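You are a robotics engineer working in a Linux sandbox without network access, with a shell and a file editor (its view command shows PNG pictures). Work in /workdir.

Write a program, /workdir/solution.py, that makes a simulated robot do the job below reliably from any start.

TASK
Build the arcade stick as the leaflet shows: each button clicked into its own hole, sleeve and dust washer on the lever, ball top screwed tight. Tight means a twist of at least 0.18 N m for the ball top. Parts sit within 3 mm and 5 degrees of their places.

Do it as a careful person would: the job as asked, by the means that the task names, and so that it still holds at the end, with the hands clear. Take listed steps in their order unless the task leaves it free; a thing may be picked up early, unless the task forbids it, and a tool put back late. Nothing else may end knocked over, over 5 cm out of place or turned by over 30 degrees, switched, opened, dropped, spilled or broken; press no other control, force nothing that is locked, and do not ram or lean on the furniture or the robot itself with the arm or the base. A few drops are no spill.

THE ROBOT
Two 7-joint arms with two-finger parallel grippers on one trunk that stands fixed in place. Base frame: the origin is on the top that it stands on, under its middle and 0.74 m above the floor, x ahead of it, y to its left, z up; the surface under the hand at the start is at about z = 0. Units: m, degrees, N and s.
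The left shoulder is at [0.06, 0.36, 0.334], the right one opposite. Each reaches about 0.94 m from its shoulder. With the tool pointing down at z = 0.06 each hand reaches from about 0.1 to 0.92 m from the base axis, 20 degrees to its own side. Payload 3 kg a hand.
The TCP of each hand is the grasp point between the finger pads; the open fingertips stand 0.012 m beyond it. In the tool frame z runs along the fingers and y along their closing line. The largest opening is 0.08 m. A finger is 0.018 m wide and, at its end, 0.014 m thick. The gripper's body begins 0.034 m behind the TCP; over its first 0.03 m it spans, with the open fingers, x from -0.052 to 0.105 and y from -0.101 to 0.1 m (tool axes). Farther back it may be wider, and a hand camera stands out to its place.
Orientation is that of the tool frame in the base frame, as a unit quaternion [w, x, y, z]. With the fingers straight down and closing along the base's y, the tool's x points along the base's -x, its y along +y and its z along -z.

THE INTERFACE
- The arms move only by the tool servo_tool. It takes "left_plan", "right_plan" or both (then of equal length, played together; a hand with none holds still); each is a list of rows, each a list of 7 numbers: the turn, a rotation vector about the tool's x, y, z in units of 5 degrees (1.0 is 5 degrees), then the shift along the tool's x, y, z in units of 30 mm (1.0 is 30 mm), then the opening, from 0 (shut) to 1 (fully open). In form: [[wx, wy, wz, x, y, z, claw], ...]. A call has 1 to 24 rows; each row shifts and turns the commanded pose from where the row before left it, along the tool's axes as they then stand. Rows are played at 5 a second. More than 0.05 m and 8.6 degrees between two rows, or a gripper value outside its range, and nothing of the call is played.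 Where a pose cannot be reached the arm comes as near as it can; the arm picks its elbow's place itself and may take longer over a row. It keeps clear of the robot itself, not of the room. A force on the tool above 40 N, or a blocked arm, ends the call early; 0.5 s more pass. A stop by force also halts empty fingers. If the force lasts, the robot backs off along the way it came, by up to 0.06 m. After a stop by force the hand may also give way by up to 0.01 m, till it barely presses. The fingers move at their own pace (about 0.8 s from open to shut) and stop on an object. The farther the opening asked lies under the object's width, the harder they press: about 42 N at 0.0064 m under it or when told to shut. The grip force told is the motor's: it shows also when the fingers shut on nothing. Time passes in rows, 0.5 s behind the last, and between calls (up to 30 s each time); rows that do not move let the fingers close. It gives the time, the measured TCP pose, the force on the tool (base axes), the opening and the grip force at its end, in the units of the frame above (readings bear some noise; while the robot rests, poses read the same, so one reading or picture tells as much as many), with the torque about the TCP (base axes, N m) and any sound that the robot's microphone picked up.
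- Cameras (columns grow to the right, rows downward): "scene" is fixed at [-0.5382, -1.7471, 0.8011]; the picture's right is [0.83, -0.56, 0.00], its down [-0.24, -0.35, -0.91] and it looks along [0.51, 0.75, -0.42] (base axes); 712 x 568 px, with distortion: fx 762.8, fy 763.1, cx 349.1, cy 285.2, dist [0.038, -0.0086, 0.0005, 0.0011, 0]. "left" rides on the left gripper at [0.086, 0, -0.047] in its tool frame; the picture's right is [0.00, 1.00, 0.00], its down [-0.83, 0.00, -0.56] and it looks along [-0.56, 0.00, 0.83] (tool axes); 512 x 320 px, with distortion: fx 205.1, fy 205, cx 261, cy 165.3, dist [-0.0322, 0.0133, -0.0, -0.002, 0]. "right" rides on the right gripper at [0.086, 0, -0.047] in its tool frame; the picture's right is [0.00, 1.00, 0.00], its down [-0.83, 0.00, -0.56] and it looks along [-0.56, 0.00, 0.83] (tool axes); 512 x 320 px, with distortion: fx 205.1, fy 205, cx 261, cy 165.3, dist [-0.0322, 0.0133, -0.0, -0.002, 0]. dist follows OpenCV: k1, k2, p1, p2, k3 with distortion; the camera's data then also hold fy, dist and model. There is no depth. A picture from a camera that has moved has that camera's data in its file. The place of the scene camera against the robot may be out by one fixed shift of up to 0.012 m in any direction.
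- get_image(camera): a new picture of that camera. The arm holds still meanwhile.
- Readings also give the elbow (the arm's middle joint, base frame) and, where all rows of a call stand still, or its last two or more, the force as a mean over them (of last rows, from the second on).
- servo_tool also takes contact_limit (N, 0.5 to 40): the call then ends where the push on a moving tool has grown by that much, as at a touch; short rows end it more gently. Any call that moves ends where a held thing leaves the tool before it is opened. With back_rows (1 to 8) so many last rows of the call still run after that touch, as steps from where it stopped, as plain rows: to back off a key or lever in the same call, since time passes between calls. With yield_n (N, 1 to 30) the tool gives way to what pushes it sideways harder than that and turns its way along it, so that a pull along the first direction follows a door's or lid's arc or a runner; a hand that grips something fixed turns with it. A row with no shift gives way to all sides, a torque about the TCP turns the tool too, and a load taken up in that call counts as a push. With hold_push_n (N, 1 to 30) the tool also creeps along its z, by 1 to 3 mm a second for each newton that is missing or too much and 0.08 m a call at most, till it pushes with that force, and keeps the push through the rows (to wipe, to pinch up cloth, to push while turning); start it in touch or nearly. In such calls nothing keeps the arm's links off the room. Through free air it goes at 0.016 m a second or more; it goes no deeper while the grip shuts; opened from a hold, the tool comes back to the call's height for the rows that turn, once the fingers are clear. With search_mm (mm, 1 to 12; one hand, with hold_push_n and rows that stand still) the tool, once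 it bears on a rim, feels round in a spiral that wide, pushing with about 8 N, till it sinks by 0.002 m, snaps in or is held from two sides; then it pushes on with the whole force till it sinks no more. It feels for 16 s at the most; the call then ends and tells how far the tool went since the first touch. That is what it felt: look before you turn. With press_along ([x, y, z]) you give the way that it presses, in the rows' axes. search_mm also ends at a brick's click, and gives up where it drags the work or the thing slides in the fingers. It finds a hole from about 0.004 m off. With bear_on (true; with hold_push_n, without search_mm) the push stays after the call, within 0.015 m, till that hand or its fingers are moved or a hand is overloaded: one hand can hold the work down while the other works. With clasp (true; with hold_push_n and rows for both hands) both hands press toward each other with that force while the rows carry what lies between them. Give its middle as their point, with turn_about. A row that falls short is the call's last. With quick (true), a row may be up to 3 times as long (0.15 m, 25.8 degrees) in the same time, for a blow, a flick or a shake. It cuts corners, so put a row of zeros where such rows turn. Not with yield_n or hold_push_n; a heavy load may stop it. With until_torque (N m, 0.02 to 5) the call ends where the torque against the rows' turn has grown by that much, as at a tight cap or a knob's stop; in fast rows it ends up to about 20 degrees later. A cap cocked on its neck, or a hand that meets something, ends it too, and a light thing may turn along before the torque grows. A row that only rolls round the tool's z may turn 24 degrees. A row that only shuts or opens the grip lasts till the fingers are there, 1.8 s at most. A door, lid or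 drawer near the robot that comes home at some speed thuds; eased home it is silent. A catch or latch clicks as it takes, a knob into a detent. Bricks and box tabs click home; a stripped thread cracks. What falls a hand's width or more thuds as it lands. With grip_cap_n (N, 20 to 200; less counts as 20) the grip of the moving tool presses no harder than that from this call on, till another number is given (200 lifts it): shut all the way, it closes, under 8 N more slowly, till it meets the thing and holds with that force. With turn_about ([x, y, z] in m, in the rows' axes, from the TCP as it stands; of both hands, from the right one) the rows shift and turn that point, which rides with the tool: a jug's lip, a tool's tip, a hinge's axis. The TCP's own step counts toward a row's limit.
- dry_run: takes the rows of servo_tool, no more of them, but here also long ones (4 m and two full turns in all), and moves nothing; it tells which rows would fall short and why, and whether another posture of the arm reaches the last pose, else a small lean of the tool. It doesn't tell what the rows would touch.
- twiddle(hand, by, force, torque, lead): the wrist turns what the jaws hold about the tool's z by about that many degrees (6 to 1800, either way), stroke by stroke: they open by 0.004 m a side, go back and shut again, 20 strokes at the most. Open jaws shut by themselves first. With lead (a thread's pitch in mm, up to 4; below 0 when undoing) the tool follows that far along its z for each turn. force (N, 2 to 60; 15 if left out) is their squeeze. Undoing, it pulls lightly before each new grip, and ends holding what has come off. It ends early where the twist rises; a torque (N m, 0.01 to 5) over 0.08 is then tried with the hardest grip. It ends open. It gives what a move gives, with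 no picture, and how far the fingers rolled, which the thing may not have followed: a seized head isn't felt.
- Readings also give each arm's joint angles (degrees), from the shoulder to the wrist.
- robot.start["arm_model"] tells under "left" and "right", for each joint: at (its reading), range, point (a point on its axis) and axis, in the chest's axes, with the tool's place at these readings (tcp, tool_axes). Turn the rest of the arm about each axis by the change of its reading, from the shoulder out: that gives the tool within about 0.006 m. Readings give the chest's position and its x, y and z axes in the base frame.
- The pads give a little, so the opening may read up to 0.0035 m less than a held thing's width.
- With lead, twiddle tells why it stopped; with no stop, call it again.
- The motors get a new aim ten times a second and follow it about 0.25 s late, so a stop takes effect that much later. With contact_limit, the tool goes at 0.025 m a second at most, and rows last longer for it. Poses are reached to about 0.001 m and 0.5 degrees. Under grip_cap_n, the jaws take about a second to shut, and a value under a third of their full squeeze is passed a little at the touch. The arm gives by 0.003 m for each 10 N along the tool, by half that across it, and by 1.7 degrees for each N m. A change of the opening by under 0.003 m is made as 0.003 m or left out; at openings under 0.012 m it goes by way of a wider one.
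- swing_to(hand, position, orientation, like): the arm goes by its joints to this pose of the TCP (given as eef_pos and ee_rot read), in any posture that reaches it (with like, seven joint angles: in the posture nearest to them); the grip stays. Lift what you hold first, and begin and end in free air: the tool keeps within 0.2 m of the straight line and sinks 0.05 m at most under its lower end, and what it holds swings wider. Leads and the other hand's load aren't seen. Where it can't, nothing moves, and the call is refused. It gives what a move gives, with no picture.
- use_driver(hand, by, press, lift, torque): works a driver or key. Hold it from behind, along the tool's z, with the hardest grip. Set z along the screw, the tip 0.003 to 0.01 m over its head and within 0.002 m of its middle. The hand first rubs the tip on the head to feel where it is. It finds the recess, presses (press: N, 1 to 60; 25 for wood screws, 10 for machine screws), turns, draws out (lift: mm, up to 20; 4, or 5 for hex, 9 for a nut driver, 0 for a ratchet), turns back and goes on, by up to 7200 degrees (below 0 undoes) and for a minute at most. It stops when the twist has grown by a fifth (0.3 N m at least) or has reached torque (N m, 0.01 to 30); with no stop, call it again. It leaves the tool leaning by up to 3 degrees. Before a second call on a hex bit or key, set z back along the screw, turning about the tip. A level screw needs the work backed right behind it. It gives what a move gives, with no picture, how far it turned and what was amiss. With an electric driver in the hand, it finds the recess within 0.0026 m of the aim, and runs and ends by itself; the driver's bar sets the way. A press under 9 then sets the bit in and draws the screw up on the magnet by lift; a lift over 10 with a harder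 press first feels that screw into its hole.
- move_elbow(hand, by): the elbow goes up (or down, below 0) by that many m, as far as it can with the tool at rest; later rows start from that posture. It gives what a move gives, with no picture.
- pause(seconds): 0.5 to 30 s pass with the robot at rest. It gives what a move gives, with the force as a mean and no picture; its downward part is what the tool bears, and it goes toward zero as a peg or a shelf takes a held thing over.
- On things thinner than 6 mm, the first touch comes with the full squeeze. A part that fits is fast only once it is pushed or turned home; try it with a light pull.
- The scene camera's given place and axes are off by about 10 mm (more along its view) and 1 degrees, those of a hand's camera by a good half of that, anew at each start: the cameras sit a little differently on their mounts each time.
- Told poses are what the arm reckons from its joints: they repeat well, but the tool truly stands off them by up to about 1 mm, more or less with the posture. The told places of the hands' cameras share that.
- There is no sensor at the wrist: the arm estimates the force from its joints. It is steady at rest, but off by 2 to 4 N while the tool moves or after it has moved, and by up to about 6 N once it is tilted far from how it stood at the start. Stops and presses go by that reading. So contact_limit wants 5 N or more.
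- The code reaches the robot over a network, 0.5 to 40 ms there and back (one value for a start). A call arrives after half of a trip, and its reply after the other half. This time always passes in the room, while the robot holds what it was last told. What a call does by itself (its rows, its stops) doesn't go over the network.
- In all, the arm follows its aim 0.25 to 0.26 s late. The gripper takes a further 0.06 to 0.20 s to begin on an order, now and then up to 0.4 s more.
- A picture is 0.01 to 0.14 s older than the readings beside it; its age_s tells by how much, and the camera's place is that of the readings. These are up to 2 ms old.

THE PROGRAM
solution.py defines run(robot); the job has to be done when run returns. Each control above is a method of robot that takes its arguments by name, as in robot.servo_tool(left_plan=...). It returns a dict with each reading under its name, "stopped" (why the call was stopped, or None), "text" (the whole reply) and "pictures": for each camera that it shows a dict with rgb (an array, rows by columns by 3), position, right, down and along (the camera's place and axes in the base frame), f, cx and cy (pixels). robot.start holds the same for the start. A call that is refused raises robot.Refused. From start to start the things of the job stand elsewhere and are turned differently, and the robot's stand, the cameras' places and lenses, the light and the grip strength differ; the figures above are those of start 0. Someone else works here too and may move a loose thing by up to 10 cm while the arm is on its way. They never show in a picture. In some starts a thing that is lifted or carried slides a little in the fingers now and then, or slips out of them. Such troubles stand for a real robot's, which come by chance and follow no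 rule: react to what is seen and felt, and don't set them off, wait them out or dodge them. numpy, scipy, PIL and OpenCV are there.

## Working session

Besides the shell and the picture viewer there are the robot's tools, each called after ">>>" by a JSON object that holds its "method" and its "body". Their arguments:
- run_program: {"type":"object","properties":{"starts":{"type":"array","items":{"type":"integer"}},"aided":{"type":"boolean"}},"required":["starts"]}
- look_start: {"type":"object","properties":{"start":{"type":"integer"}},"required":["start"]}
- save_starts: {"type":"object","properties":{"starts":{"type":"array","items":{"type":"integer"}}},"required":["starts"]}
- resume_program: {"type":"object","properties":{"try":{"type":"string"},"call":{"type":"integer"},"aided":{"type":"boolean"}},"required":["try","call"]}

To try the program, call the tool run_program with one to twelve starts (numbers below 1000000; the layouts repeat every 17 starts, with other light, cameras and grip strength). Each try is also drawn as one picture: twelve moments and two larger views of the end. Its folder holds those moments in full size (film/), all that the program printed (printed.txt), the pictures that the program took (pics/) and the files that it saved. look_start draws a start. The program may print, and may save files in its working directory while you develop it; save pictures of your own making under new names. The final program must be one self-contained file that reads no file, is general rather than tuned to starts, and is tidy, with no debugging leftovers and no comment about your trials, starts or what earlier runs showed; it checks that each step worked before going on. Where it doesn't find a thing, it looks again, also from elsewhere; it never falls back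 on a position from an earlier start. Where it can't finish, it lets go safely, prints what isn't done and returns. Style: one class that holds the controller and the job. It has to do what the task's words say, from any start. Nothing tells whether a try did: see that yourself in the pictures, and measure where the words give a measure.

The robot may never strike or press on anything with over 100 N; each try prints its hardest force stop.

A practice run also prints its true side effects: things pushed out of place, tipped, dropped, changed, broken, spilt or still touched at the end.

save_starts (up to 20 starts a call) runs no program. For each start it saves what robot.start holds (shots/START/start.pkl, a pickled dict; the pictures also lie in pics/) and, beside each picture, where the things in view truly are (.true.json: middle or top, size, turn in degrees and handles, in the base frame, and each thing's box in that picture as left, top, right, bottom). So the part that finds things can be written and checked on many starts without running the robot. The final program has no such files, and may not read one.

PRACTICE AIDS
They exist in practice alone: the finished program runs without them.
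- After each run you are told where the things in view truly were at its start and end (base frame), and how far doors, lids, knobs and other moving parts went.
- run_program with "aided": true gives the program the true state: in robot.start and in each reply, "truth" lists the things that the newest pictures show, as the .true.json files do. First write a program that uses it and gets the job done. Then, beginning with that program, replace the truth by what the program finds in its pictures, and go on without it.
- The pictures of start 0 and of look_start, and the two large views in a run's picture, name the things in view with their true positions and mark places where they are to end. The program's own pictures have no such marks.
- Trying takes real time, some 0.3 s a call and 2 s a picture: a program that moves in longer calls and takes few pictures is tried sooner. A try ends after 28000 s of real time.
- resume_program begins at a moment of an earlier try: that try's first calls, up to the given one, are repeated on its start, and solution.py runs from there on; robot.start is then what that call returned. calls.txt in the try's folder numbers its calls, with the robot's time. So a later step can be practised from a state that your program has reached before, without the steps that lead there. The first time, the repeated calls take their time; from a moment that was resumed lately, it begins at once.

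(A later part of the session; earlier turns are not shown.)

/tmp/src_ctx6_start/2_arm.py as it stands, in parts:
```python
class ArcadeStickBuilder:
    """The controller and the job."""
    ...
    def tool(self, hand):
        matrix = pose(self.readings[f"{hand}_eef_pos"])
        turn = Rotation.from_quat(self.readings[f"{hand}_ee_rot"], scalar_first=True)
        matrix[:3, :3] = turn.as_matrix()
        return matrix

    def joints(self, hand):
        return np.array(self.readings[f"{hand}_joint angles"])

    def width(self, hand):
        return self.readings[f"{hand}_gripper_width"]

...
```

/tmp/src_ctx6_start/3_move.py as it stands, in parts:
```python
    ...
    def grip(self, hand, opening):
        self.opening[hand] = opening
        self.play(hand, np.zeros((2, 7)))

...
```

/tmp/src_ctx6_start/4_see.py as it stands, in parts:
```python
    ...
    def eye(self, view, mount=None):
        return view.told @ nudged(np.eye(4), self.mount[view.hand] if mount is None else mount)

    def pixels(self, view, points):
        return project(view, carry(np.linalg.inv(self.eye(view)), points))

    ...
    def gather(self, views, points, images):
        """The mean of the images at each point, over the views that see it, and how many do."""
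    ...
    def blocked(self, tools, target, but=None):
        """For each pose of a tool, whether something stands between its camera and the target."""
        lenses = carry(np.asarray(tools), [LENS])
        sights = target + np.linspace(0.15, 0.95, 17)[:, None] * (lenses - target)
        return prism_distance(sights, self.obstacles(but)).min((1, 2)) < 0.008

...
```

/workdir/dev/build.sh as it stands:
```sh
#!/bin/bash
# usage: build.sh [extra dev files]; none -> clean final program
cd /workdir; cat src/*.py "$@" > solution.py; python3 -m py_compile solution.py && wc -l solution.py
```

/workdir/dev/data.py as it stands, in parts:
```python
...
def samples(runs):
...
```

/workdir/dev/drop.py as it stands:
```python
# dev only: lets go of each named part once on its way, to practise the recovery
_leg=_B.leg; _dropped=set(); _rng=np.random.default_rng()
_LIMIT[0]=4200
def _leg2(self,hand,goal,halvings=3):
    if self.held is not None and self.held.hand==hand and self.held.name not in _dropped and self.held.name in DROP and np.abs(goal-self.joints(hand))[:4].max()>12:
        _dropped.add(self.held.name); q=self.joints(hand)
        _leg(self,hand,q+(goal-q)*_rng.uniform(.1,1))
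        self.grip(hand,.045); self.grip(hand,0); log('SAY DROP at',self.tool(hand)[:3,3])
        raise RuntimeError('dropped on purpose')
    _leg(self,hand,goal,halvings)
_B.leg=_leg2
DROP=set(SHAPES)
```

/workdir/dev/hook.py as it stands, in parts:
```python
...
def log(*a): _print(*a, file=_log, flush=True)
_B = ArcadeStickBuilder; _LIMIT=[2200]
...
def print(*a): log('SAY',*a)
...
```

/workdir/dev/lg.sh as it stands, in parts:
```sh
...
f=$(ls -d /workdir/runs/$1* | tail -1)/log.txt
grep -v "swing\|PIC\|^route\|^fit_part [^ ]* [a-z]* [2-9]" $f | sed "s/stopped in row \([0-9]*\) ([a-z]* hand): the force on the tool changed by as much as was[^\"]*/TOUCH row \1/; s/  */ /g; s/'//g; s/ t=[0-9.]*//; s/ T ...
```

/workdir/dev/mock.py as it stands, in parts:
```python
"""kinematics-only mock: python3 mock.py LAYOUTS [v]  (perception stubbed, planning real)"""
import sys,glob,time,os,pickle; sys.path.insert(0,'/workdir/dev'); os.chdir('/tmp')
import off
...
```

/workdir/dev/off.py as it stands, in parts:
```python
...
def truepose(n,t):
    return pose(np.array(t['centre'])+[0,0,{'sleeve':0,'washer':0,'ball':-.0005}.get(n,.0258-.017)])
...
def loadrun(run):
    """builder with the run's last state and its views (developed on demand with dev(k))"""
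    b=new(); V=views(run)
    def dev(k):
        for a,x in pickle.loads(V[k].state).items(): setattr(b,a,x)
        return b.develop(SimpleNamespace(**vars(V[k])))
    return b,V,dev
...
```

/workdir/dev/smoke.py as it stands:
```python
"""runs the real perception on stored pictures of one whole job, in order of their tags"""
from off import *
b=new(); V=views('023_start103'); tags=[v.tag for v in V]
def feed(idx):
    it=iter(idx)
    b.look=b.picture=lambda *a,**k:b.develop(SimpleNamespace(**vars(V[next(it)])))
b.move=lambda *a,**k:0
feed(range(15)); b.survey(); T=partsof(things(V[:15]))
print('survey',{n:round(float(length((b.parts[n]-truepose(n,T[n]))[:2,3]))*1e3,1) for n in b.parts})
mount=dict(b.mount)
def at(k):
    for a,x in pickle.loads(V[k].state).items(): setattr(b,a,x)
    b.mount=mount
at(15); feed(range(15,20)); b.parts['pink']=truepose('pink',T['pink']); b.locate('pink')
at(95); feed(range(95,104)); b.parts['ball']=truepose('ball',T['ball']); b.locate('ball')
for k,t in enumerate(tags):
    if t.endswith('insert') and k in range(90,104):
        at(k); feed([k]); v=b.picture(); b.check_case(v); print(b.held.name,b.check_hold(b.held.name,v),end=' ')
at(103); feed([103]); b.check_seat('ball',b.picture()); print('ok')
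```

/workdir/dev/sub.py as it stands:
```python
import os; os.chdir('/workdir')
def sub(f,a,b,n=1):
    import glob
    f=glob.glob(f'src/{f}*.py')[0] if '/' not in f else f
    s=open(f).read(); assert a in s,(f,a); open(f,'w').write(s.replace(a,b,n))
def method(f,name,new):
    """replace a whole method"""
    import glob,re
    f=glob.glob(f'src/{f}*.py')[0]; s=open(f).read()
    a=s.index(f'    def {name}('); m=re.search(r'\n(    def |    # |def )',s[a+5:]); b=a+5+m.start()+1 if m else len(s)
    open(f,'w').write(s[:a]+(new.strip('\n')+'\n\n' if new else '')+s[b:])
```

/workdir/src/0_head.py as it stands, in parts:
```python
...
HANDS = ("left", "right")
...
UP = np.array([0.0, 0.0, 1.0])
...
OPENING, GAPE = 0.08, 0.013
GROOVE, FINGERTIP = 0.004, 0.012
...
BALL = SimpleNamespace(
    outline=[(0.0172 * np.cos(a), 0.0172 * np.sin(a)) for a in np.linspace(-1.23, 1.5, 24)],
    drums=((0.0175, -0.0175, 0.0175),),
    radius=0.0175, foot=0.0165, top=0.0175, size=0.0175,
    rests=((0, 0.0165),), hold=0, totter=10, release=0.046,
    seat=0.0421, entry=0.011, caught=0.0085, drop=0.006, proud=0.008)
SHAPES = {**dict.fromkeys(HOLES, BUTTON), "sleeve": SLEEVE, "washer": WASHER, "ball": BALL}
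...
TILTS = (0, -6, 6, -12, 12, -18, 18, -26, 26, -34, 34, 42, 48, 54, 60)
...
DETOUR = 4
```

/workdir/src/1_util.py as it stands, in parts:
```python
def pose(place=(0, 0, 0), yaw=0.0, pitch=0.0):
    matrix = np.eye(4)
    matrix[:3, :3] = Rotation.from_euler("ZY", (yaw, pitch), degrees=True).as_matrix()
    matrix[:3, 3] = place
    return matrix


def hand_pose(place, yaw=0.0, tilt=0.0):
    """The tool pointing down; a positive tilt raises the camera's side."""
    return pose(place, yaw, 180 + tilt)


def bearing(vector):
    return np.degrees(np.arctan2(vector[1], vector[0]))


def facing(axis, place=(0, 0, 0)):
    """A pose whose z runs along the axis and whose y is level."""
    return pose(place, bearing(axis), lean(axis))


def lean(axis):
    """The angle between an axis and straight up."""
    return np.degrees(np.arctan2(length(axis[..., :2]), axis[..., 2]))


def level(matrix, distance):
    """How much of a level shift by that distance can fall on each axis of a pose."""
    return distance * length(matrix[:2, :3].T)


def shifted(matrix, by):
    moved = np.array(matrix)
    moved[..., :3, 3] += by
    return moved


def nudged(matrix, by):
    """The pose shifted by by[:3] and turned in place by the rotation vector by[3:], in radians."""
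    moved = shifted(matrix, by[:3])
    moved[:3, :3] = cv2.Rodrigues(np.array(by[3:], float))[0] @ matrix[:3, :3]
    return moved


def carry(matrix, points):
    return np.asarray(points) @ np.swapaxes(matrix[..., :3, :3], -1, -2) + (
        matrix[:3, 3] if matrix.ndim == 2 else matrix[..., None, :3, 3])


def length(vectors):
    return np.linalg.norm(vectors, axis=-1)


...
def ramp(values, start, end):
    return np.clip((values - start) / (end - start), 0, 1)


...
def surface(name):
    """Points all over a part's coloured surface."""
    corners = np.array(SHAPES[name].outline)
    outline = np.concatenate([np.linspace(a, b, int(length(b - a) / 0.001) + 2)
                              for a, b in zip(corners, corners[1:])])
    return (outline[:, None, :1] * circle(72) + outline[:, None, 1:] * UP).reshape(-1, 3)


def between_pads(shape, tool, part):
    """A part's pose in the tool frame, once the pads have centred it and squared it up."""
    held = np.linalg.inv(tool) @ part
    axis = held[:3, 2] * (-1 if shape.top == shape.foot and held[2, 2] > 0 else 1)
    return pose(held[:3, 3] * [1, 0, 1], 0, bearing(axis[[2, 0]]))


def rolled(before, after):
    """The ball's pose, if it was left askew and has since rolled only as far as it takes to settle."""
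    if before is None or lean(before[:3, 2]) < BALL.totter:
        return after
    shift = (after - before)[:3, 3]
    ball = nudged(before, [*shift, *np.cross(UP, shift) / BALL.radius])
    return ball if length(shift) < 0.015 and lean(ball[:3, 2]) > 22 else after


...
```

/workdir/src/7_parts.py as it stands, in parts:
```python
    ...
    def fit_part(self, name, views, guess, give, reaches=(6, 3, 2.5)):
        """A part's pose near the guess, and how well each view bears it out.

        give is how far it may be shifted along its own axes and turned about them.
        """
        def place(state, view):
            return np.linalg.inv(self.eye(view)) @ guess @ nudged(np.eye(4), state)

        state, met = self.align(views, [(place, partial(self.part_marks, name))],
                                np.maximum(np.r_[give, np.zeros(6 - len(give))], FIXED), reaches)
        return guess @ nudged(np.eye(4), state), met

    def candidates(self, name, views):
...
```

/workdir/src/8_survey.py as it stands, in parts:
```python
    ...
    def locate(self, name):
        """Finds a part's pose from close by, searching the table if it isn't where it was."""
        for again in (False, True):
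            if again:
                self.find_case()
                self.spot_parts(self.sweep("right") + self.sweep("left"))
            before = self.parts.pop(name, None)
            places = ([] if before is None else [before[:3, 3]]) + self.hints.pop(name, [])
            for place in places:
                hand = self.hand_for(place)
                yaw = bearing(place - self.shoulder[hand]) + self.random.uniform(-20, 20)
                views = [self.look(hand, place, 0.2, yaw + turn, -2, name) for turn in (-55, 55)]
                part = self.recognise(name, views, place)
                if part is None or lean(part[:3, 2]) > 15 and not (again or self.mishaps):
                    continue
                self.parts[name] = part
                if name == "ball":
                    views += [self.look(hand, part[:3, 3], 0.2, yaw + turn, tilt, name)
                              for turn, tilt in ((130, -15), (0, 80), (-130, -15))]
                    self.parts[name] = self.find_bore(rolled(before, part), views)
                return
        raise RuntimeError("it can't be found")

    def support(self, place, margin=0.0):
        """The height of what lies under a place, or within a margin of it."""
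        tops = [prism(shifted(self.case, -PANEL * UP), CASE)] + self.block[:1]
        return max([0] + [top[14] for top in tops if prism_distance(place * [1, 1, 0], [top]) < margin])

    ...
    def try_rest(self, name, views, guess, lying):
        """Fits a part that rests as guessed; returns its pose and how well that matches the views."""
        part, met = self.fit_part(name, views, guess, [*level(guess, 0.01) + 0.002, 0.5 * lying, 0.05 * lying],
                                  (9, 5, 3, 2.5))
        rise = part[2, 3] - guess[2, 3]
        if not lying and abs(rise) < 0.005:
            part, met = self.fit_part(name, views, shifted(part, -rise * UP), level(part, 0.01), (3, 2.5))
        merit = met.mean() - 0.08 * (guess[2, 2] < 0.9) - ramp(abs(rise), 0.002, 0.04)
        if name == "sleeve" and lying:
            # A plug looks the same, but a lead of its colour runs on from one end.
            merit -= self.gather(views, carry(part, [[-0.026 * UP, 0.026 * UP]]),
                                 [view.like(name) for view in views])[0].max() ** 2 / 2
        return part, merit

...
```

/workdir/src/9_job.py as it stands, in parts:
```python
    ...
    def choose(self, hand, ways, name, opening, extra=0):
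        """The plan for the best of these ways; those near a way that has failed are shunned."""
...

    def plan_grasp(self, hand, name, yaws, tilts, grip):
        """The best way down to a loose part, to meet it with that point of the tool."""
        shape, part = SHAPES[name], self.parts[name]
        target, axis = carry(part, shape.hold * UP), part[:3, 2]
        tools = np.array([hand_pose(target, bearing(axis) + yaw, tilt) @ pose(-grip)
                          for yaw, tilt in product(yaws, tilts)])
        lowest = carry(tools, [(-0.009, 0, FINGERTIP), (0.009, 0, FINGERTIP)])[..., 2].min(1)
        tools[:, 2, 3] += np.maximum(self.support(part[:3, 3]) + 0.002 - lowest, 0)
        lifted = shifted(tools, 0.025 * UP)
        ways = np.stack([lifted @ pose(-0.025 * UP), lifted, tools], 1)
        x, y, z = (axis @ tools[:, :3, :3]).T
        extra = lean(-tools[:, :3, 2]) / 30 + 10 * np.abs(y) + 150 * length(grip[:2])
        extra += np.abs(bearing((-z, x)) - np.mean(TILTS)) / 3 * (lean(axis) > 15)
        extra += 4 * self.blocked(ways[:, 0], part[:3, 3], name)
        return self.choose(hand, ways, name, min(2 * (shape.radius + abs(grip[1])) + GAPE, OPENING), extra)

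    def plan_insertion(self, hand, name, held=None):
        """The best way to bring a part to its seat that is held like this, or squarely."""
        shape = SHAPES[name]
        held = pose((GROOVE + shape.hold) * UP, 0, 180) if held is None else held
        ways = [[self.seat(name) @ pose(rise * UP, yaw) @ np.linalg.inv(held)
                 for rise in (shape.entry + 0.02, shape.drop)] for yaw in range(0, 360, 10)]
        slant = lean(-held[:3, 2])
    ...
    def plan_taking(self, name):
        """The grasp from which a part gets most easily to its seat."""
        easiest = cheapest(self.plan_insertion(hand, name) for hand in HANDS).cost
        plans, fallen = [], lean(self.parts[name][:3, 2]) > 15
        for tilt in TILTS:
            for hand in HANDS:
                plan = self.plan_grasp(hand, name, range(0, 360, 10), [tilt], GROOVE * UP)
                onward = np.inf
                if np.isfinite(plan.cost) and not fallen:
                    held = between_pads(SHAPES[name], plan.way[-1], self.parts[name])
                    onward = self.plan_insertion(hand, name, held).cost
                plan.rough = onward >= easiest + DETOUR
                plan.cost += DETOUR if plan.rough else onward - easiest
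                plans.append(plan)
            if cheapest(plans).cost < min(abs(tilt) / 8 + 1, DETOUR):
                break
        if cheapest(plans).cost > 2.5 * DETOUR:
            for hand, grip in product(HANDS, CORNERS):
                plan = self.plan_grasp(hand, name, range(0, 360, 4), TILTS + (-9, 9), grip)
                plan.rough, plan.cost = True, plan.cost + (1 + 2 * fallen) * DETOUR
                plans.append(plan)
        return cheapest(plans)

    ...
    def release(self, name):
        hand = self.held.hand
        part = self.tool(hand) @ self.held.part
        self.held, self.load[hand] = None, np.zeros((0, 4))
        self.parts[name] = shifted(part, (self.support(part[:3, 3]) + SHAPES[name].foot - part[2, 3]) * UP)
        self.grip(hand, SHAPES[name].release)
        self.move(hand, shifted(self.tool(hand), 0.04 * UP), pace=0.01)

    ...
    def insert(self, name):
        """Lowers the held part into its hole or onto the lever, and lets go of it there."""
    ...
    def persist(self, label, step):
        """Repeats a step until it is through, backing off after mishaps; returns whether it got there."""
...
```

>>> {"method": "run_program", "body": {"starts": [220,221,226], "aided": true}}

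```text
start 220: the program ran to its end; ended at 843 s after 520 calls; force stops 4, the hardest at 40 N; side effects: none; picture: runs/030_start220/film.png
truly, at the start (base frame, m): arcade stick case middle [0.34, -0.33, 0.044], turned -90.0 degrees; shaft sleeve middle [0.136, -0.145, 0.015], turned -57.0 degrees; dust washer middle [0.33, -0.115, 0.023], turned 90.0 degrees; orange arcade button middle [0.193, -0.361, 0.017], turned 45.0 degrees; pink arcade button middle [0.176, -0.258, 0.017], turned -142.0 degrees; white arcade button middle [0.246, -0.591, 0.017], turned -72.0 degrees; teal arcade button middle [0.134, -0.628, 0.017], turned -49.0 degrees; blue arcade button middle [0.388, -0.6, 0.017], turned 4.0 degrees; yellow arcade button middle [0.354, -0.514, 0.017], turned -67.0 degrees; ball top middle [0.451, -0.154, 0.017], turned 91.0 degrees; arcade stick leaflet middle [0.605, -0.282, 0.133], turned -95.0 degrees; blue plug middle [0.414, 0.009, 0.006], turned 90.0 degrees; blue plug middle [0.414, 0.064, 0.006], turned 90.0 degrees; peg block middle [0.33, -0.115, 0.014], turned -90.0 degrees; green plug middle [0.414, 0.121, 0.006], turned 90.0 degrees; wiring chart middle [0.639, 0.26, 0.14], turned -90.0 degrees
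truly, at the end (base frame, m): arcade stick case middle [0.33, -0.34, 0.044], turned -96.0 degrees; shaft sleeve middle [0.136, -0.145, 0.015], turned -57.0 degrees; dust washer middle [0.33, -0.115, 0.023], turned 90.0 degrees; orange arcade button middle [0.193, -0.361, 0.017], turned 45.0 degrees; pink arcade button middle [0.351, -0.436, 0.045], turned 137.0 degrees; white arcade button middle [0.239, -0.606, 0.017], turned -100.0 degrees; teal arcade button middle [0.358, -0.395, 0.045], turned -134.0 degrees; blue arcade button middle [0.388, -0.6, 0.017], turned 4.0 degrees; yellow arcade button middle [0.208, -0.558, 0.016], turned 154.0 degrees; ball top middle [0.451, -0.154, 0.017], turned 91.0 degrees
real 891 done 2

start 221: the program ran to its end; ended at 378 s after 207 calls; force stops 0; side effects: none; picture: runs/030_start221/film.png
truly, at the start (base frame, m): arcade stick case middle [0.361, -0.445, 0.044], turned -88.0 degrees; shaft sleeve middle [0.184, -0.227, 0.015], turned 22.0 degrees; dust washer middle [0.33, -0.227, 0.023], turned 91.0 degrees; orange arcade button middle [0.187, -0.538, 0.017], turned 84.0 degrees; pink arcade button middle [0.199, -0.727, 0.017], turned -146.0 degrees; white arcade button middle [0.105, -0.563, 0.017], turned -47.0 degrees; teal arcade button middle [0.288, -0.709, 0.017], turned 31.0 degrees; blue arcade button middle [0.17, -0.431, 0.017], turned 142.0 degrees; yellow arcade button middle [0.205, -0.624, 0.017], turned -78.0 degrees; ball top middle [0.422, -0.226, 0.027], turned 162.0 degrees; wiring chart middle [0.639, 0.16, 0.14], turned -90.0 degrees; blue plug middle [0.414, -0.091, 0.006], turned 90.0 degrees; blue plug middle [0.414, -0.036, 0.006], turned 90.0 degrees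; switch board middle [0.51, 0.16, 0.031], turned -90.0 degrees; blue lead middle [0.294, -0.064, 0.003]; peg block middle [0.33, -0.227, 0.014], turned -89.0 degrees
truly, at the end (base frame, m): arcade stick case middle [0.361, -0.445, 0.044], turned -88.0 degrees; shaft sleeve middle [0.184, -0.227, 0.015], turned 22.0 degrees; dust washer middle [0.33, -0.227, 0.023], turned 91.0 degrees; orange arcade button middle [0.187, -0.538, 0.017], turned 84.0 degrees; pink arcade button middle [0.191, -0.122, 0.015], turned -66.0 degrees; white arcade button middle [0.105, -0.563, 0.017], turned -47.0 degrees; teal arcade button middle [0.288, -0.709, 0.017], turned 31.0 degrees; blue arcade button middle [0.17, -0.431, 0.017], turned 142.0 degrees; yellow arcade button middle [0.205, -0.624, 0.017], turned -78.0 degrees; ball top middle [0.422, -0.226, 0.027], turned 162.0 degrees
real 391 done 0

start 226: the program ran to its end; ended at 509 s after 322 calls; force stops 0; side effects: none; picture: runs/030_start226/film.png
truly, at the start (base frame, m): arcade stick case middle [0.277, -0.15, 0.044], turned 91.0 degrees; shaft sleeve middle [0.391, 0.031, 0.015], turned 180.0 degrees; dust washer middle [0.371, 0.118, 0.023], turned 95.0 degrees; orange arcade button middle [0.427, -0.363, 0.017], turned -150.0 degrees; pink arcade button middle [0.308, -0.347, 0.017], turned 92.0 degrees; white arcade button middle [0.245, -0.351, 0.017], turned 98.0 degrees; teal arcade button middle [0.41, -0.092, 0.017], turned -139.0 degrees; blue arcade button middle [0.444, -0.251, 0.017], turned -166.0 degrees; yellow arcade button middle [0.437, -0.153, 0.017], turned 97.0 degrees; ball top middle [0.205, 0.154, 0.017], turned 1.0 degrees; gamepad leaflet middle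 [0.469, -0.66, 0.133], turned -90.0 degrees; arcade stick leaflet middle [0.603, -0.172, 0.133], turned -95.0 degrees; peg block middle [0.371, 0.118, 0.014], turned -85.0 degrees; blue plug middle [0.414, 0.209, 0.006], turned 90.0 degrees
truly, at the end (base frame, m): arcade stick case middle [0.277, -0.15, 0.044], turned 91.0 degrees; shaft sleeve middle [0.391, 0.031, 0.015], turned 180.0 degrees; dust washer middle [0.371, 0.118, 0.023], turned 95.0 degrees; orange arcade button middle [0.427, -0.363, 0.017], turned -150.0 degrees; pink arcade button middle [0.244, -0.057, 0.045], turned 86.0 degrees; white arcade button middle [0.245, -0.351, 0.017], turned 98.0 degrees; teal arcade button middle [0.242, -0.098, 0.045], turned 91.0 degrees; blue arcade button middle [0.393, -0.234, 0.015], turned -171.0 degrees; yellow arcade button middle [0.257, -0.138, 0.045], turned -24.0 degrees; ball top middle [0.205, 0.154, 0.017], turned 1.0 degrees
real 519 done 3
```

```bash
cd /workdir; for r in runs/030*; do echo "## $r"; grep "^SAY\|^plan_taking\|^recognise\|^=====" $r/log.txt | sed 's/array//g; s/  */ /g; s/ yaw [-0-9.]* z .*//' | cut -c1-150; done
```

```text
## runs/030_start220
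===== survey call 0 pic 0 t 0.0
===== pink call 38 pic 15 t 47.5
SAY pink: the left arm was held up: stopped in row 2 (left hand): the arm was blocked (arm near the robot's body); the commanded pose is now the measu
recognise [1.6s] pink (([ 0.1746, -0.2573, 0.0258]), ([0., 0., 1.])) TRUE [0.176, -0.258, 0.017] tilt 0
plan_taking [0.6s] left roll 0 6.2 yaw -116 tilt -18 [ 62. 33. 16. 121. 12. 14. -53.]
SAY DROP at [ 0.2413 -0.2853 0.107 ]
SAY pink: dropped on purpose
recognise [1.0s] pink (([ 0.1902, -0.2825, 0.016 ]), ([-0.9891, 0.0161, 0.1465])) TRUE [0.2, -0.283, 0.016] tilt 81
plan_taking [2.0s] right rough roll 0 48.8 yaw -13 tilt 6 [ -23. 13. 59. 163. 156. -15. -107.]
recognise [1.1s] pink (([ 0.2508, -0.0539, 0.0181]), ([-0.5925, -0.7953, 0.1283])) TRUE [0.257, -0.047, 0.016] tilt 81
plan_taking [3.4s] left rough roll 0 15.2 yaw -37 tilt 12 [ 58. 19. 6. 137. 6. 35. 21.]
SAY pink: the fingers met something on their way down
recognise [0.7s] pink (([ 0.2513, -0.0551, 0.0159]), ([-0.5657, -0.812 , 0.1435])) TRUE [0.257, -0.048, 0.015] tilt 82
plan_taking [3.4s] right rough roll 0 17.7 yaw -35 tilt 12 [ 47. 7. 12. 160. 41. 16. 54.]
SAY pink: the fingers met something on their way down
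recognise [0.9s] pink (([ 0.2501, -0.0572, 0.0164]), ([-0.5807, -0.8028, 0.135 ])) TRUE [0.255, -0.05, 0.015] tilt 82
plan_taking [3.5s] right rough roll 0 19.3 yaw -216 tilt 12 [ 59. 7. -2. 159. -40. 19. -48.]
SAY pink: the fingers met something on their way down
recognise [0.7s] pink (([ 0.2487, -0.0595, 0.0164]), ([-0.5948, -0.7898, 0.1497])) TRUE [0.254, -0.053, 0.015] tilt 82
plan_taking [3.2s] left rough roll 0 22.8 yaw 63 tilt -26 [ 36. 29. 36. 127. -43. 58. -193.]
recognise [0.9s] pink (([ 0.2583, -0.044 , 0.0258]), ([-0., 0., 1.])) TRUE [0.259, -0.044, 0.017] tilt 0
plan_taking [0.2s] right roll 0 0.6 yaw 76 tilt -0 [ 53. 6. 5. 160. -2. 14. -16.]
===== teal call 199 pic 47 t 337.6
recognise [0.2s] teal (([ 0.134 , -0.6286, 0.0258]), ([-0., 0., 1.])) TRUE [0.134, -0.628, 0.017] tilt 0
plan_taking [0.4s] right roll 0 2.2 yaw -64 tilt 12 [-67. -2. -7. 169. -6. 26. -5.]
SAY DROP at [ 0.3498 -0.468 0.1304]
SAY teal: dropped on purpose
recognise [1.0s] teal (([ 0.2763, -0.4869, 0.0072]), ([-0., 0., -1.])) TRUE [0.276, -0.487, 0.017] tilt 180
plan_taking [1.9s] right rough roll 0 55.6 yaw -264 tilt -26 [ -38. 2. -0. 167. 33. 35. -165.]
recognise [0.7s] teal (([ 0.2861, -0.0477, 0.0159]), ([-0.2458, -0.9588, 0.1425])) TRUE [0.287, -0.04, 0.016] tilt 81
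plan_taking [2.0s] left rough roll -0 17.9 yaw -14 tilt 12 [ 52. 20. 7. 136. 11. 33. 34.]
SAY teal: the fingers met something on their way down
recognise [0.5s] teal (([ 0.2784, -0.0477, 0.0169]), ([-0.2673, -0.9516, 0.1516])) TRUE [0.281, -0.039, 0.016] tilt 81
plan_taking [2.0s] left rough roll 0 16.6 yaw -196 tilt 12 [ 70. 17. -11. 147. -35. 10. -101.]
SAY teal: the fingers met something on their way down
recognise [0.5s] teal (([ 0.2821, -0.0492, 0.0158]), ([-0.2474, -0.964 , 0.0977])) TRUE [0.285, -0.041, 0.015] tilt 82
plan_taking [2.0s] right rough roll 0 19.7 yaw -194 tilt 12 [ 59. 9. -7. 157. -49. 13. -66.]
SAY teal: the fingers met something on their way down
recognise [0.5s] teal (([ 0.2828, -0.0493, 0.015 ]), ([-0.2682, -0.9583, 0.0983])) TRUE [0.285, -0.041, 0.015] tilt 82
plan_taking [2.0s] right rough roll 0 20.0 yaw -16 tilt 12 [ 43. 10. 10. 154. 26. 22. 44.]
SAY teal: the fingers met something on their way down
recognise [0.5s] teal (([ 0.2812, -0.0504, 0.0158]), ([-0.2797, -0.9523, 0.1219])) TRUE [0.283, -0.042, 0.016] tilt 81
plan_taking [2.1s] left rough roll -0 24.5 yaw 74 tilt -26 [ 38. 29. 29. 125. -36. 57. -192.]
recognise [0.3s] teal (([ 0.258 , -0.0402, 0.0258]), ([-0., 0., 1.])) TRUE [0.258, -0.041, 0.017] tilt 0
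plan_taking [0.1s] right roll 0 0.6 yaw -269 tilt -0 [ 53. 6. 5. 160. -2. 14. -32.]
===== yellow call 335 pic 74 t 568.9
recognise [0.3s] yellow (([ 0.3557, -0.5197, 0.0258]), ([-0., 0., 1.])) TRUE [0.355, -0.52, 0.017] tilt 0
plan_taking [0.3s] right roll 0 2.0 yaw -79 tilt 6 [-26. 2. -2. 164. 15. 18. 36.]
SAY DROP at [ 0.3719 -0.4352 0.1359]
SAY yellow: dropped on purpose
recognise [0.3s] yellow (([ 0.372 , -0.4228, 0.054 ]), ([-0., -0., 1.])) TRUE [0.208, -0.558, 0.016] tilt 81
plan_taking [1.5s] right roll 0 4.4 yaw 42 tilt 12 [ -8. -7. -1. 165. -18. 31. -35.]
SAY yellow: it has slipped from the fingers
recognise [0.3s] yellow (([ 0.3678, -0.4246, 0.054 ]), ([0., 0., 1.])) TRUE [0.208, -0.558, 0.016] tilt 81
plan_taking [1.5s] right roll 0 4.4 yaw 35 tilt 12 [ -9. -7. -1. 165. -16. 32. -30.]
SAY yellow: it has slipped from the fingers
recognise [0.3s] yellow (([ 0.3618, -0.4267, 0.054 ]), ([-0., -0., 1.])) TRUE [0.208, -0.558, 0.016] tilt 81
plan_taking [0.9s] right roll -0 3.6 yaw 35 tilt 12 [ -9. -8. -1. 166. -16. 32. -30.]
SAY yellow: it has slipped from the fingers
recognise [0.4s] yellow (([ 0.3606, -0.4294, 0.054 ]), ([-0., -0., 1.])) TRUE [0.208, -0.558, 0.016] tilt 81
plan_taking [0.9s] right roll 0 3.8 yaw -44 tilt 12 [-15. -8. -0. 165. 10. 34. 20.]
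SAY yellow: the right arm was held up: stopped in row 2 (right hand): the force on the tool passed its limit at 40 N (the readings are from after the 
recognise [0.8s] yellow (([ 0.3616, -0.4286, 0.054 ]), ([-0., 0., 1.])) TRUE [0.208, -0.558, 0.016] tilt 81
plan_taking [1.1s] right roll 0 3.6 yaw 36 tilt 12 [-10. -8. -1. 166. -17. 32. -31.]
SAY yellow: it has slipped from the fingers
recognise [0.4s] yellow (([ 0.358 , -0.4302, 0.054 ]), ([-0., 0., 1.])) TRUE [0.208, -0.558, 0.016] tilt 81
plan_taking [1.0s] right roll 0 3.8 yaw 39 tilt 12 [-10. -9. -1. 167. -18. 31. -33.]
SAY yellow: the right arm was held up: stopped in row 5 (right hand): the force on the tool passed its limit at 40 N (the readings are from after the 
recognise [0.4s] yellow (([ 0.3543, -0.4318, 0.054 ]), ([-0., -0., 1.])) TRUE [0.208, -0.558, 0.016] tilt 81
plan_taking [1.0s] right roll 0 3.8 yaw 31 tilt 12 [-11. -9. -1. 167. -15. 32. -28.]
SAY yellow: it has slipped from the fingers
recognise [0.4s] yellow (([ 0.3505, -0.4327, 0.054 ]), ([-0., 0., 1.])) TRUE [0.208, -0.558, 0.016] tilt 81
plan_taking [0.9s] right roll 0 3.7 yaw 19 tilt 12 [-11. -9. -1. 166. -11. 34. -21.]
SAY yellow: the fingers met something on their way down
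recognise [0.4s] yellow (([ 0.3505, -0.4325, 0.054 ]), ([-0., 0., 1.])) TRUE [0.208, -0.558, 0.016] tilt 81
plan_taking [1.7s] left roll -0 4.2 yaw -242 tilt 18 [ 66. 61. 7. 60. -12. 42. -165.]
SAY yellow: it has slipped from the fingers
===== withdrawing call 506 pic 107 t 824.7
SAY Not fitted: yellow, blue, orange, white, sleeve, washer, ball.
## runs/030_start221
===== survey call 0 pic 0 t 0.0
===== pink call 44 pic 15 t 63.4
recognise [0.3s] pink (([ 0.1998, -0.7272, 0.0258]), ([0., 0., 1.])) TRUE [0.199, -0.727, 0.017] tilt 0
plan_taking [0.1s] right roll 0 0.2 yaw -31 tilt -0 [-62. 8. -6. 157. 3. 15. -41.]
SAY DROP at [ 0.2577 -0.6965 0.1197]
SAY pink: dropped on purpose
recognise [0.5s] pink (([ 0.2613, -0.6419, 0.0072]), ([-0., -0., -1.])) TRUE [0.261, -0.643, 0.017] tilt 180
plan_taking [2.3s] right rough roll 0 54.1 yaw -266 tilt -26 [ -61. 13. 2. 147. 16. 44. -167.]
recognise [0.9s] pink (([ 0.1978, -0.1308, 0.0164]), ([-0.4814, -0.872 , 0.0889])) TRUE [0.202, -0.122, 0.015] tilt 82
plan_taking [3.4s] left rough roll 0 15.1 yaw -29 tilt 12 [ 65. 25. 7. 128. 9. 37. 35.]
SAY pink: the fingers met something on their way down
recognise [0.7s] pink (([ 0.1972, -0.131 , 0.017 ]), ([-0.5272, -0.8393, 0.1326])) TRUE [0.202, -0.122, 0.015] tilt 82
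plan_taking [3.9s] left rough roll -0 15.4 yaw -212 tilt 12 [ 80. 21. -6. 140. -28. 12. -111.]
SAY pink: the fingers met something on their way down
recognise [0.7s] pink (([ 0.1961, -0.1303, 0.0163]), ([-0.5421, -0.826 , 0.1548])) TRUE [0.202, -0.123, 0.015] tilt 82
plan_taking [3.6s] right rough roll -0 17.4 yaw -213 tilt 18 [ 59. -2. 1. 171. -59. 21. -30.]
SAY pink: the fingers met something on their way down
recognise [0.8s] pink (([ 0.1972, -0.1316, 0.0171]), ([-0.5282, -0.8369, 0.1436])) TRUE [0.201, -0.123, 0.015] tilt 82
plan_taking [3.8s] right rough roll -0 16.6 yaw -32 tilt 12 [ 6. -4. 60. 172. 63. 17. 36.]
SAY pink: the fingers met something on their way down
recognise [0.7s] pink (([ 0.1942, -0.1313, 0.0152]), ([-0.5454, -0.8259, 0.1432])) TRUE [0.2, -0.124, 0.015] tilt 82
plan_taking [3.8s] left rough roll 0 20.4 yaw -23 tilt -26 [129. 32. -47. 144. -16. 2. 81.]
SAY pink: the fingers met something on their way down
recognise [0.7s] pink (([ 0.1939, -0.1319, 0.0155]), ([-0.5465, -0.8247, 0.1455])) TRUE [0.199, -0.125, 0.015] tilt 82
plan_taking [3.9s] left rough roll 0 20.6 yaw -34 tilt 12 [ 66. 25. 7. 127. 8. 38. 32.]
SAY pink: the fingers met something on their way down
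recognise [0.7s] pink (([ 0.1912, -0.131 , 0.018 ]), ([-0.5695, -0.8129, 0.1217])) TRUE [0.196, -0.123, 0.016] tilt 81
plan_taking [3.3s] left rough roll 0 20.6 yaw -215 tilt 12 [ 80. 20. -6. 140. -28. 11. -113.]
SAY pink: the fingers met something on their way down
recognise [0.6s] pink (([ 0.1872, -0.1291, 0.0171]), ([-0.6168, -0.7758, 0.1334])) TRUE [0.193, -0.121, 0.016] tilt 81
plan_taking [2.6s] right rough roll -0 21.0 yaw -38 tilt 18 [ 41. -3. 22. 172. 72. 20. 32.]
SAY pink: the fingers met something on their way down
recognise [0.5s] pink (([ 0.1861, -0.1293, 0.0168]), ([-0.6141, -0.7757, 0.1456])) TRUE [0.192, -0.121, 0.015] tilt 82
plan_taking [2.5s] right rough roll -0 21.4 yaw -218 tilt -0 [ -9. -26. 96. 172. 79. 27. -132.]
SAY pink: the fingers met something on their way down
===== withdrawing call 204 pic 51 t 372.7
SAY Not fitted: pink, teal, yellow, blue, orange, white, sleeve, washer, ball.
## runs/030_start226
===== survey call 0 pic 0 t 0.0
===== pink call 36 pic 15 t 46.0
recognise [0.4s] pink (([ 0.309 , -0.3477, 0.0258]), ([-0., -0., 1.])) TRUE [0.308, -0.347, 0.017] tilt 0
plan_taking [0.3s] left roll 0 0.6 yaw -95 tilt -0 [ 69. 55. 3. 72. -3. 53. -23.]
SAY DROP at [ 0.3403 -0.138 0.2722]
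SAY pink: dropped on purpose
recognise [0.4s] pink (([ 0.3413, -0.1375, 0.0782]), ([-0., 0., 1.])) TRUE [0.34, -0.137, 0.069] tilt 0
plan_taking [0.3s] left roll 0 0.1 yaw -7 tilt -0 [ 59. 21. 1. 123. -1. 36. 54.]
===== teal call 84 pic 23 t 124.2
recognise [0.4s] teal (([ 0.4115, -0.092 , 0.0258]), ([-0., -0., 1.])) TRUE [0.41, -0.092, 0.017] tilt 0
plan_taking [0.3s] left roll 0 0.4 yaw 3 tilt -0 [ 53. 27. -1. 122. 1. 30. 54.]
SAY DROP at [ 0.3419 -0.1026 0.1151]
SAY teal: dropped on purpose
recognise [0.4s] teal (([ 0.3408, -0.1023, 0.0782]), ([-0., 0., 1.])) TRUE [0.34, -0.102, 0.069] tilt 0
plan_taking [0.3s] left roll 0 0.1 yaw -9 tilt -0 [ 57. 17. 2. 129. -1. 34. 51.]
===== yellow call 132 pic 31 t 192.5
recognise [1.1s] yellow (([ 0.4383, -0.152 , 0.0258]), ([-0., -0., 1.])) TRUE [0.437, -0.153, 0.017] tilt 0
plan_taking [0.3s] left roll 0 0.6 yaw -25 tilt -0 [ 53. 36. 0. 107. -0. 37. 29.]
SAY DROP at [ 0.2802 -0.1439 0.1051]
SAY yellow: dropped on purpose
recognise [0.4s] yellow (([ 0.2799, -0.1429, 0.0782]), ([-0., 0., 1.])) TRUE [0.278, -0.142, 0.069] tilt 0
plan_taking [0.2s] left roll 0 0.2 yaw 3 tilt -0 [ 65. 18. 1. 128. -1. 34. 70.]
===== blue call 186 pic 39 t 270.3
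recognise [1.5s] blue (([ 0.4453, -0.2507, 0.0258]), ([-0., -0., 1.])) TRUE [0.444, -0.251, 0.017] tilt 0
plan_taking [0.2s] left roll -0 0.6 yaw -34 tilt -0 [57. 49. 1. 83. -1. 48. 25.]
SAY DROP at [ 0.3945 -0.2004 0.119 ]
SAY blue: dropped on purpose
recognise [1.6s] blue (([ 0.3997, -0.2378, 0.0168]), ([ 0.1549, -0.9779, 0.1406])) TRUE [0.397, -0.228, 0.016] tilt 81
plan_taking [3.0s] left rough roll 0 16.1 yaw 9 tilt 12 [55. 47. 4. 88. 10. 51. 59.]
SAY blue: the fingers met something on their way down
recognise [0.9s] blue (([ 0.3944, -0.2378, 0.0165]), ([ 0.1003, -0.9846, 0.143 ])) TRUE [0.393, -0.229, 0.016] tilt 81
plan_taking [3.0s] right rough roll 0 16.7 yaw 6 tilt 18 [ 17. 11. 2. 150. 6. 37. 8.]
SAY blue: the fingers met something on their way down
recognise [0.5s] blue (([ 0.3946, -0.2389, 0.0163]), ([ 0.1295, -0.9859, 0.106 ])) TRUE [0.392, -0.23, 0.015] tilt 82
plan_taking [2.2s] left rough roll -0 21.3 yaw 7 tilt 26 [48. 52. 8. 78. 18. 64. 52.]
SAY blue: the fingers met something on their way down
recognise [0.6s] blue (([ 0.3953, -0.24 , 0.0173]), ([ 0.1305, -0.98 , 0.1505])) TRUE [0.393, -0.231, 0.015] tilt 82
plan_taking [2.1s] right rough roll -0 21.2 yaw 8 tilt 12 [ 17. 8. 2. 155. 4. 29. 7.]
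SAY blue: the fingers met something on their way down
recognise [1.1s] blue (([ 0.3938, -0.2398, 0.0167]), ([ 0.1024, -0.991 , 0.086 ])) TRUE [0.393, -0.231, 0.015] tilt 82
plan_taking [2.1s] left rough roll 0 22.2 yaw -174 tilt 6 [ 60. 43. 2. 96. -11. 39. -104.]
SAY blue: the fingers met something on their way down
recognise [0.9s] blue (([ 0.3943, -0.2406, 0.0166]), ([ 0.1165, -0.9831, 0.141 ])) TRUE [0.393, -0.232, 0.015] tilt 82
plan_taking [2.0s] right rough roll 0 23.0 yaw -173 tilt -0 [ 12. 6. 7. 163. -4. 11. -164.]
SAY blue: the fingers met something on their way down
recognise [0.6s] blue (([ 0.395 , -0.2407, 0.0165]), ([ 0.1302, -0.9821, 0.1365])) TRUE [0.393, -0.232, 0.015] tilt 82
plan_taking [2.0s] right rough roll 0 24.2 yaw 8 tilt 34 [ 15. 19. 2. 137. 6. 57. 5.]
SAY blue: the fingers met something on their way down
recognise [1.4s] blue (([ 0.3946, -0.2416, 0.0167]), ([ 0.1164, -0.9868, 0.1127])) TRUE [0.393, -0.233, 0.015] tilt 82
plan_taking [2.0s] left rough roll -0 25.2 yaw 7 tilt 18 [52. 49. 6. 83. 14. 57. 55.]
SAY blue: the fingers met something on their way down
recognise [0.6s] blue (([ 0.3955, -0.2432, 0.0169]), ([ 0.1269, -0.9853, 0.1143])) TRUE [0.393, -0.233, 0.015] tilt 82
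plan_taking [2.1s] left rough roll 0 26.0 yaw -173 tilt -6 [ 53. 46. 8. 90. -1. 47. -114.]
SAY blue: the fingers met something on their way down
===== withdrawing call 320 pic 72 t 504.6
SAY Not fitted: blue, orange, white, sleeve, washer, ball.
```

```bash
cd /workdir && cat > dev/t_fill.py <<'EOF'
"""colour fill of true parts under own and other names"""
from data import *
import collections,gc
R=collections.defaultdict(list)
runs=[r for r in sorted(os.listdir('/workdir/runs')) if r[:3] in('023','025','030')]
for s in samples(runs):
    if s.kind!='locate' or len([1 for x in R[s.name,s.name] if x[1]==s.run])>=2: continue
    b=s.b; V=[]
    for v in s.get():
        b.white={h:np.ones(3) for h in HANDS}; b.held=None; V.append(v)
    F=truepose(s.name,s.t) if s.t.get('tilt',0)<10 else pose(s.t['centre'])
    if not all(length(b.pixels(v,F[:3,3])-(261,165))<90 for v in V) or s.t.get('tilt',0)>10 and s.name!='ball': continue
    P=carry(F,surface(s.name)[None,::7]*.8)
    for n in SHAPES:
        R[s.name,n].append((float(b.gather(V,P,[v.like(n) for v in V])[0].mean()),s.run))
    gc.collect()
for a in SHAPES:
    print(a,np.sort([x[0] for x in R[a,a]])[:5],len(R[a,a]),'others',{n:round(max(x[0] for x in R[a,n]),2) for n in SHAPES if n!=a and max(x[0] for x in R[a,n])>.1})
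EOF
python3 dev/t_fill.py
```

```text
pink [0.89 0.91 0.92 0.95 0.96] 15 others {'sleeve': 0.14}
teal [0.91 0.92 0.95 0.95 0.96] 13 others {}
yellow [0.96 0.99 0.99 0.99 0.99] 12 others {}
blue [0.92 0.93 0.96 0.96 0.97] 13 others {}
orange [0.82 0.87 0.89 0.93 0.95] 13 others {}
white [0.98 0.99 1.   1.   1.  ] 8 others {'washer': 0.35}
sleeve [0.6  0.78 0.87 0.92 0.97] 7 others {'orange': 0.11, 'ball': 0.96}
washer [0.81 1.   1.   1.   1.  ] 9 others {'white': 0.92}
ball [0.93 0.96 0.96 0.96 0.97] 10 others {'sleeve': 1.0}
```

```bash
cd /workdir && cat > /tmp/ed.py <<'EOF'
import sys; sys.path.insert(0,'/workdir/dev')
from sub import *
sub('7','''        return guess @ nudged(np.eye(4), state), met
''','''        part = guess @ nudged(np.eye(4), state)
        for k, view in enumerate(views):
            like, seen = self.gather([view], carry(part, 0.8 * surface(name)[None, ::7]), [view.like(name)])
            met[k] *= ramp(like.sum() / max(seen.sum(), 1), 0.15, 0.5)
        return part, met
''')
sub('7',"and how well each view bears it out.","and how well outline and colour bear it out in each view.")
sub('9','''        x, y, z = (axis @ tools[:, :3, :3]).T
        extra = lean(-tools[:, :3, 2]) / 30 + 10 * np.abs(y) + 150 * length(grip[:2])
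        extra += np.abs(bearing((-z, x)) - np.mean(TILTS)) / 3 * (lean(axis) > 15)
''','''        extra = lean(-tools[:, :3, 2]) / 30 + 20 * np.abs(tools[:, :3, 1] @ axis) + 150 * length(grip[:2])
        if lean(axis) > 15:
            extra += lean(carry(hand_pose((0, 0, 0), 0, np.mean(TILTS)), axis @ tools[:, :3, :3])) / 3
''')
EOF
python3 /tmp/ed.py; cat > dev/t_tmp.py <<'EOF'
from data import *
b,V,dev=loadrun('030_start226')
v=dev(50)
for h in HANDS: b.readings[h+'_joint angles']=v.joints[h]
pg=ArcadeStickBuilder.plan_grasp
def f(h,n,y,t,g):
    p=pg(b,h,n,y,t,g)
    if np.isfinite(p.cost): print(h,g,'%.1f'%p.cost,'tilt %.0f'%np.degrees(np.arcsin(p.way[-1][2,0])),b.parts[n][:3,2]@p.way[-1][:3,:3])
    return p
b.plan_grasp=f
b.parts['blue']=facing(np.array([0.1549, -0.9779, 0.1406]),[ 0.3997, -0.2378, 0.0168]); b.plan_taking('blue')
EOF
python3 dev/t_tmp.py
```

```text
left [0. 0. 0.] 45.0 tilt -0 [ 0.64  0.76 -0.14]
right [0. 0. 0.] 45.1 tilt -0 [ 0.64  0.76 -0.14]
left [0. 0. 0.] 43.6 tilt -6 [ 0.62  0.76 -0.21]
right [0. 0. 0.] 43.7 tilt -6 [ 0.62  0.76 -0.21]
left [0. 0. 0.] 48.5 tilt 6 [-0.32 -0.93 -0.18]
right [0. 0. 0.] 48.5 tilt 6 [-0.32 -0.93 -0.18]
left [0. 0. 0.] 39.1 tilt -12 [ 0.71  0.64 -0.3 ]
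right [0. 0. 0.] 39.1 tilt -12 [ 0.71  0.64 -0.3 ]
left [0. 0. 0.] 45.5 tilt 12 [-0.71 -0.64 -0.3 ]
right [0. 0. 0.] 45.7 tilt 12 [-0.71 -0.64 -0.3 ]
left [0. 0. 0.] 37.9 tilt -18 [ 0.68  0.64 -0.37]
right [0. 0. 0.] 37.9 tilt -18 [ 0.68  0.64 -0.37]
left [0. 0. 0.] 44.2 tilt 18 [-0.68 -0.64 -0.37]
right [0. 0. 0.] 44.3 tilt 18 [-0.68 -0.64 -0.37]
left [0. 0. 0.] 42.4 tilt 26 [-0.62 -0.64 -0.46]
right [0. 0. 0.] 41.8 tilt 26 [-0.62 -0.64 -0.46]
left [0. 0. 0.] 47.0 tilt 34 [-0.2  -0.93 -0.31]
right [0. 0. 0.] 38.9 tilt 34 [-0.55 -0.64 -0.54]
left [0. 0. 0.] 55.0 tilt 42 [ 0.22 -0.98  0.01]
right [0. 0. 0.] 36.9 tilt 42 [-0.47 -0.64 -0.61]
left [-0.01 -0.02  0.01] 42.6 tilt -12 [ 0.62  0.74 -0.28]
left [-0.01  0.    0.01] 34.7 tilt -18 [ 0.79  0.46 -0.4 ]
left [-0.01  0.02  0.01] 35.0 tilt -18 [ 0.82  0.4  -0.41]
left [ 0.01 -0.02  0.01] 42.8 tilt 18 [-0.82 -0.4  -0.41]
left [0.01 0.02 0.01] 40.5 tilt -18 [ 0.68  0.64 -0.37]
right [-0.01 -0.02  0.01] 39.4 tilt 42 [-0.53 -0.52 -0.67]
right [-0.01  0.    0.01] 32.2 tilt -26 [ 0.72  0.46 -0.51]
right [-0.01  0.02  0.01] 34.9 tilt -18 [ 0.82  0.4  -0.41]
right [ 0.01 -0.02  0.01] 40.7 tilt 26 [-0.75 -0.4  -0.52]
right [0.01 0.   0.01] 33.8 tilt 42 [-0.58 -0.4  -0.71]
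right [0.01 0.02 0.01] 40.4 tilt -18 [ 0.68  0.64 -0.37]
```

```bash
cd /workdir && cat > /tmp/ed.py <<'EOF'
import sys; sys.path.insert(0,'/workdir/dev')
from sub import *
method('9','plan_grasp','''
    def plan_grasp(self, hand, name, yaws, tilts, grip):
        """The best way down to a loose part, to meet it with that point of the tool."""
        shape, part = SHAPES[name], self.parts[name]
        target, axis = carry(part, shape.hold * UP), part[:3, 2]
        tools = np.array([hand_pose(target, bearing(axis) + yaw, tilt) @ pose(-grip)
                          for yaw, tilt in product(yaws, tilts)])
        skew = tools[:, :3, 1] @ axis
        tools[:, :3, 3] += tools[:, :3, 1] * skew[:, None] * ((shape.top - shape.foot) / 2 - shape.hold)
        lowest = carry(tools, [(-0.009, 0, FINGERTIP), (0.009, 0, FINGERTIP)])[..., 2].min(1)
        tools[:, 2, 3] += np.maximum(self.support(part[:3, 3]) + 0.002 - lowest, 0)
        lifted = shifted(tools, 0.025 * UP)
        ways = np.stack([lifted @ pose(-0.025 * UP), lifted, tools], 1)
        opening = 2 * (shape.radius + abs(grip[1])) + GAPE
        extra = lean(-tools[:, :3, 2]) / 30 + 150 * length(grip[:2]) + 4 * self.blocked(ways[:, 0], target, name)
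        if fallen(part):
            # Best is a hold square across it, from which the tool can tilt far enough to stand it up.
            opening = max(opening, np.hypot(2 * shape.radius, shape.top + shape.foot) + GAPE / 2)
            extra += (lean(carry(hand_pose((0, 0, 0), 0, np.mean(TILTS)), axis @ tools[:, :3, :3])) / 3
                      + 10 * np.abs(np.sin(2 * np.arcsin(skew.clip(-1, 1)))))
        return self.choose(hand, ways, name, min(opening, OPENING), extra)
''')
sub('9','''        plans, fallen = [], lean(self.parts[name][:3, 2]) > 15
''','''        plans, part = [], self.parts[name]
''')
sub('9','''                if np.isfinite(plan.cost) and not fallen:
                    held = between_pads(SHAPES[name], plan.way[-1], self.parts[name])
''','''                if np.isfinite(plan.cost) and not fallen(part):
                    held = between_pads(SHAPES[name], plan.way[-1], part)
''')
sub('9',"(1 + 2 * fallen) * DETOUR","(1 + 2 * fallen(part)) * DETOUR")
sub('8',"lean(part[:3, 2]) > 15 and not","fallen(part) and not")
sub('8',"0.08 * (guess[2, 2] < 0.9)","0.08 * fallen(guess)")
sub('1','''def level(matrix''','''def fallen(part):
    return lean(part[:3, 2]) > 15


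def level(matrix''')
sub('1','''    return pose(held[:3, 3] * [1, 0, 1], 0, bearing(axis[[2, 0]]))''','''    return held if abs(axis[1]) > 0.7 else pose(held[:3, 3] * [1, 0, 1], 0, bearing(axis[[2, 0]]))''')
sub('1',"if before is None or lean(before[:3, 2]) < BALL.totter:","if before is None or not fallen(before):")
sub('9',"        self.grip(hand, SHAPES[name].release)\n","        self.grip(hand, max(SHAPES[name].release, self.width(hand) + 0.006))\n")
EOF
python3 /tmp/ed.py; python3 dev/t_tmp.py | sort -k5 -n | head -8; python3 dev/smoke.py
```

```text
left [ 0.01 -0.02  0.01] 34.1 tilt 12 [-0.   -0.99 -0.14]
right [ 0.01 -0.02  0.01] 34.0 tilt 12 [-0.   -0.99 -0.14]
right [-0.01  0.    0.01] 31.0 tilt -26 [ 0.72  0.46 -0.51]
right [0. 0. 0.] 31.2 tilt 26 [ 0.06 -0.99 -0.13]
right [0. 0. 0.] 31.3 tilt 18 [ 0.04 -0.99 -0.13]
left [0. 0. 0.] 31.4 tilt 26 [ 0.06 -0.99 -0.13]
left [0. 0. 0.] 31.5 tilt 18 [ 0.04 -0.99 -0.13]
right [0. 0. 0.] 31.5 tilt 34 [ 0.08 -0.99 -0.12]
survey {'ball': 0.3, 'washer': 1.0, 'sleeve': 0.9, 'white': 0.5, 'orange': 0.7, 'blue': 1.2, 'yellow': 0.3, 'teal': 1.0, 'pink': 1.0}
washer True ball True ok
```

```bash
cd /workdir && cat >> dev/drop.py <<'EOF'
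def _build(self):
    self.persist("survey", self.survey)
    for name in SHAPES:
        if self.persist(name, partial(self.advance, name)): self.done.append(name)
        else: log('SAY FAILED',name); self.persist("withdrawing", self.withdraw)
_B.build=_build
EOF
cat > dev/rs.sh <<'EOF'
#!/bin/bash
# recovery story
for r in /workdir/runs/$1*; do echo "## $(basename $r)"; grep "^SAY\|^plan_taking\|^recognise\|^=====\|^find_bore" $r/log.txt | sed 's/array//g; s/  */ /g; s/ yaw [-0-9.]* z .*//; s/^plan_taking \[[0-9.]*s\]\(.*\) \[.*/ P\1/; s/ roll -*0//; s/^recognise \[[0-9.]*s\] [a-z]* ((\[\([^]]*\)\]), (\[[^]]*,\([^],]*\)\]))/R \1 az\2/; s/^===== \([a-z]*\) call \([0-9]*\) pic \([0-9]*\).*/= \1 c\2 p\3/' | cut -c1-110; done
EOF
chmod +x dev/rs.sh; python3 dev/mock.py '[16,0]' && dev/build.sh dev/hook.py dev/drop.py
```

```text
16 | orange | taRf 14.3 t-9 r0 | seR 3.7 t-9 r0 | taL 1.2 t-0 r0 | inL 2.2 t-0 r0 | hoL 0.4 t-0 r0
0 | blue | taR 11.4 t54 r0 | seR 3.9 t54 r0 | taR 0.1 t-0 r0 | inR 2.3 t-0 r-0 | hoR 0.6 t-0 r0
9.371092319488525
1633 solution.py
```

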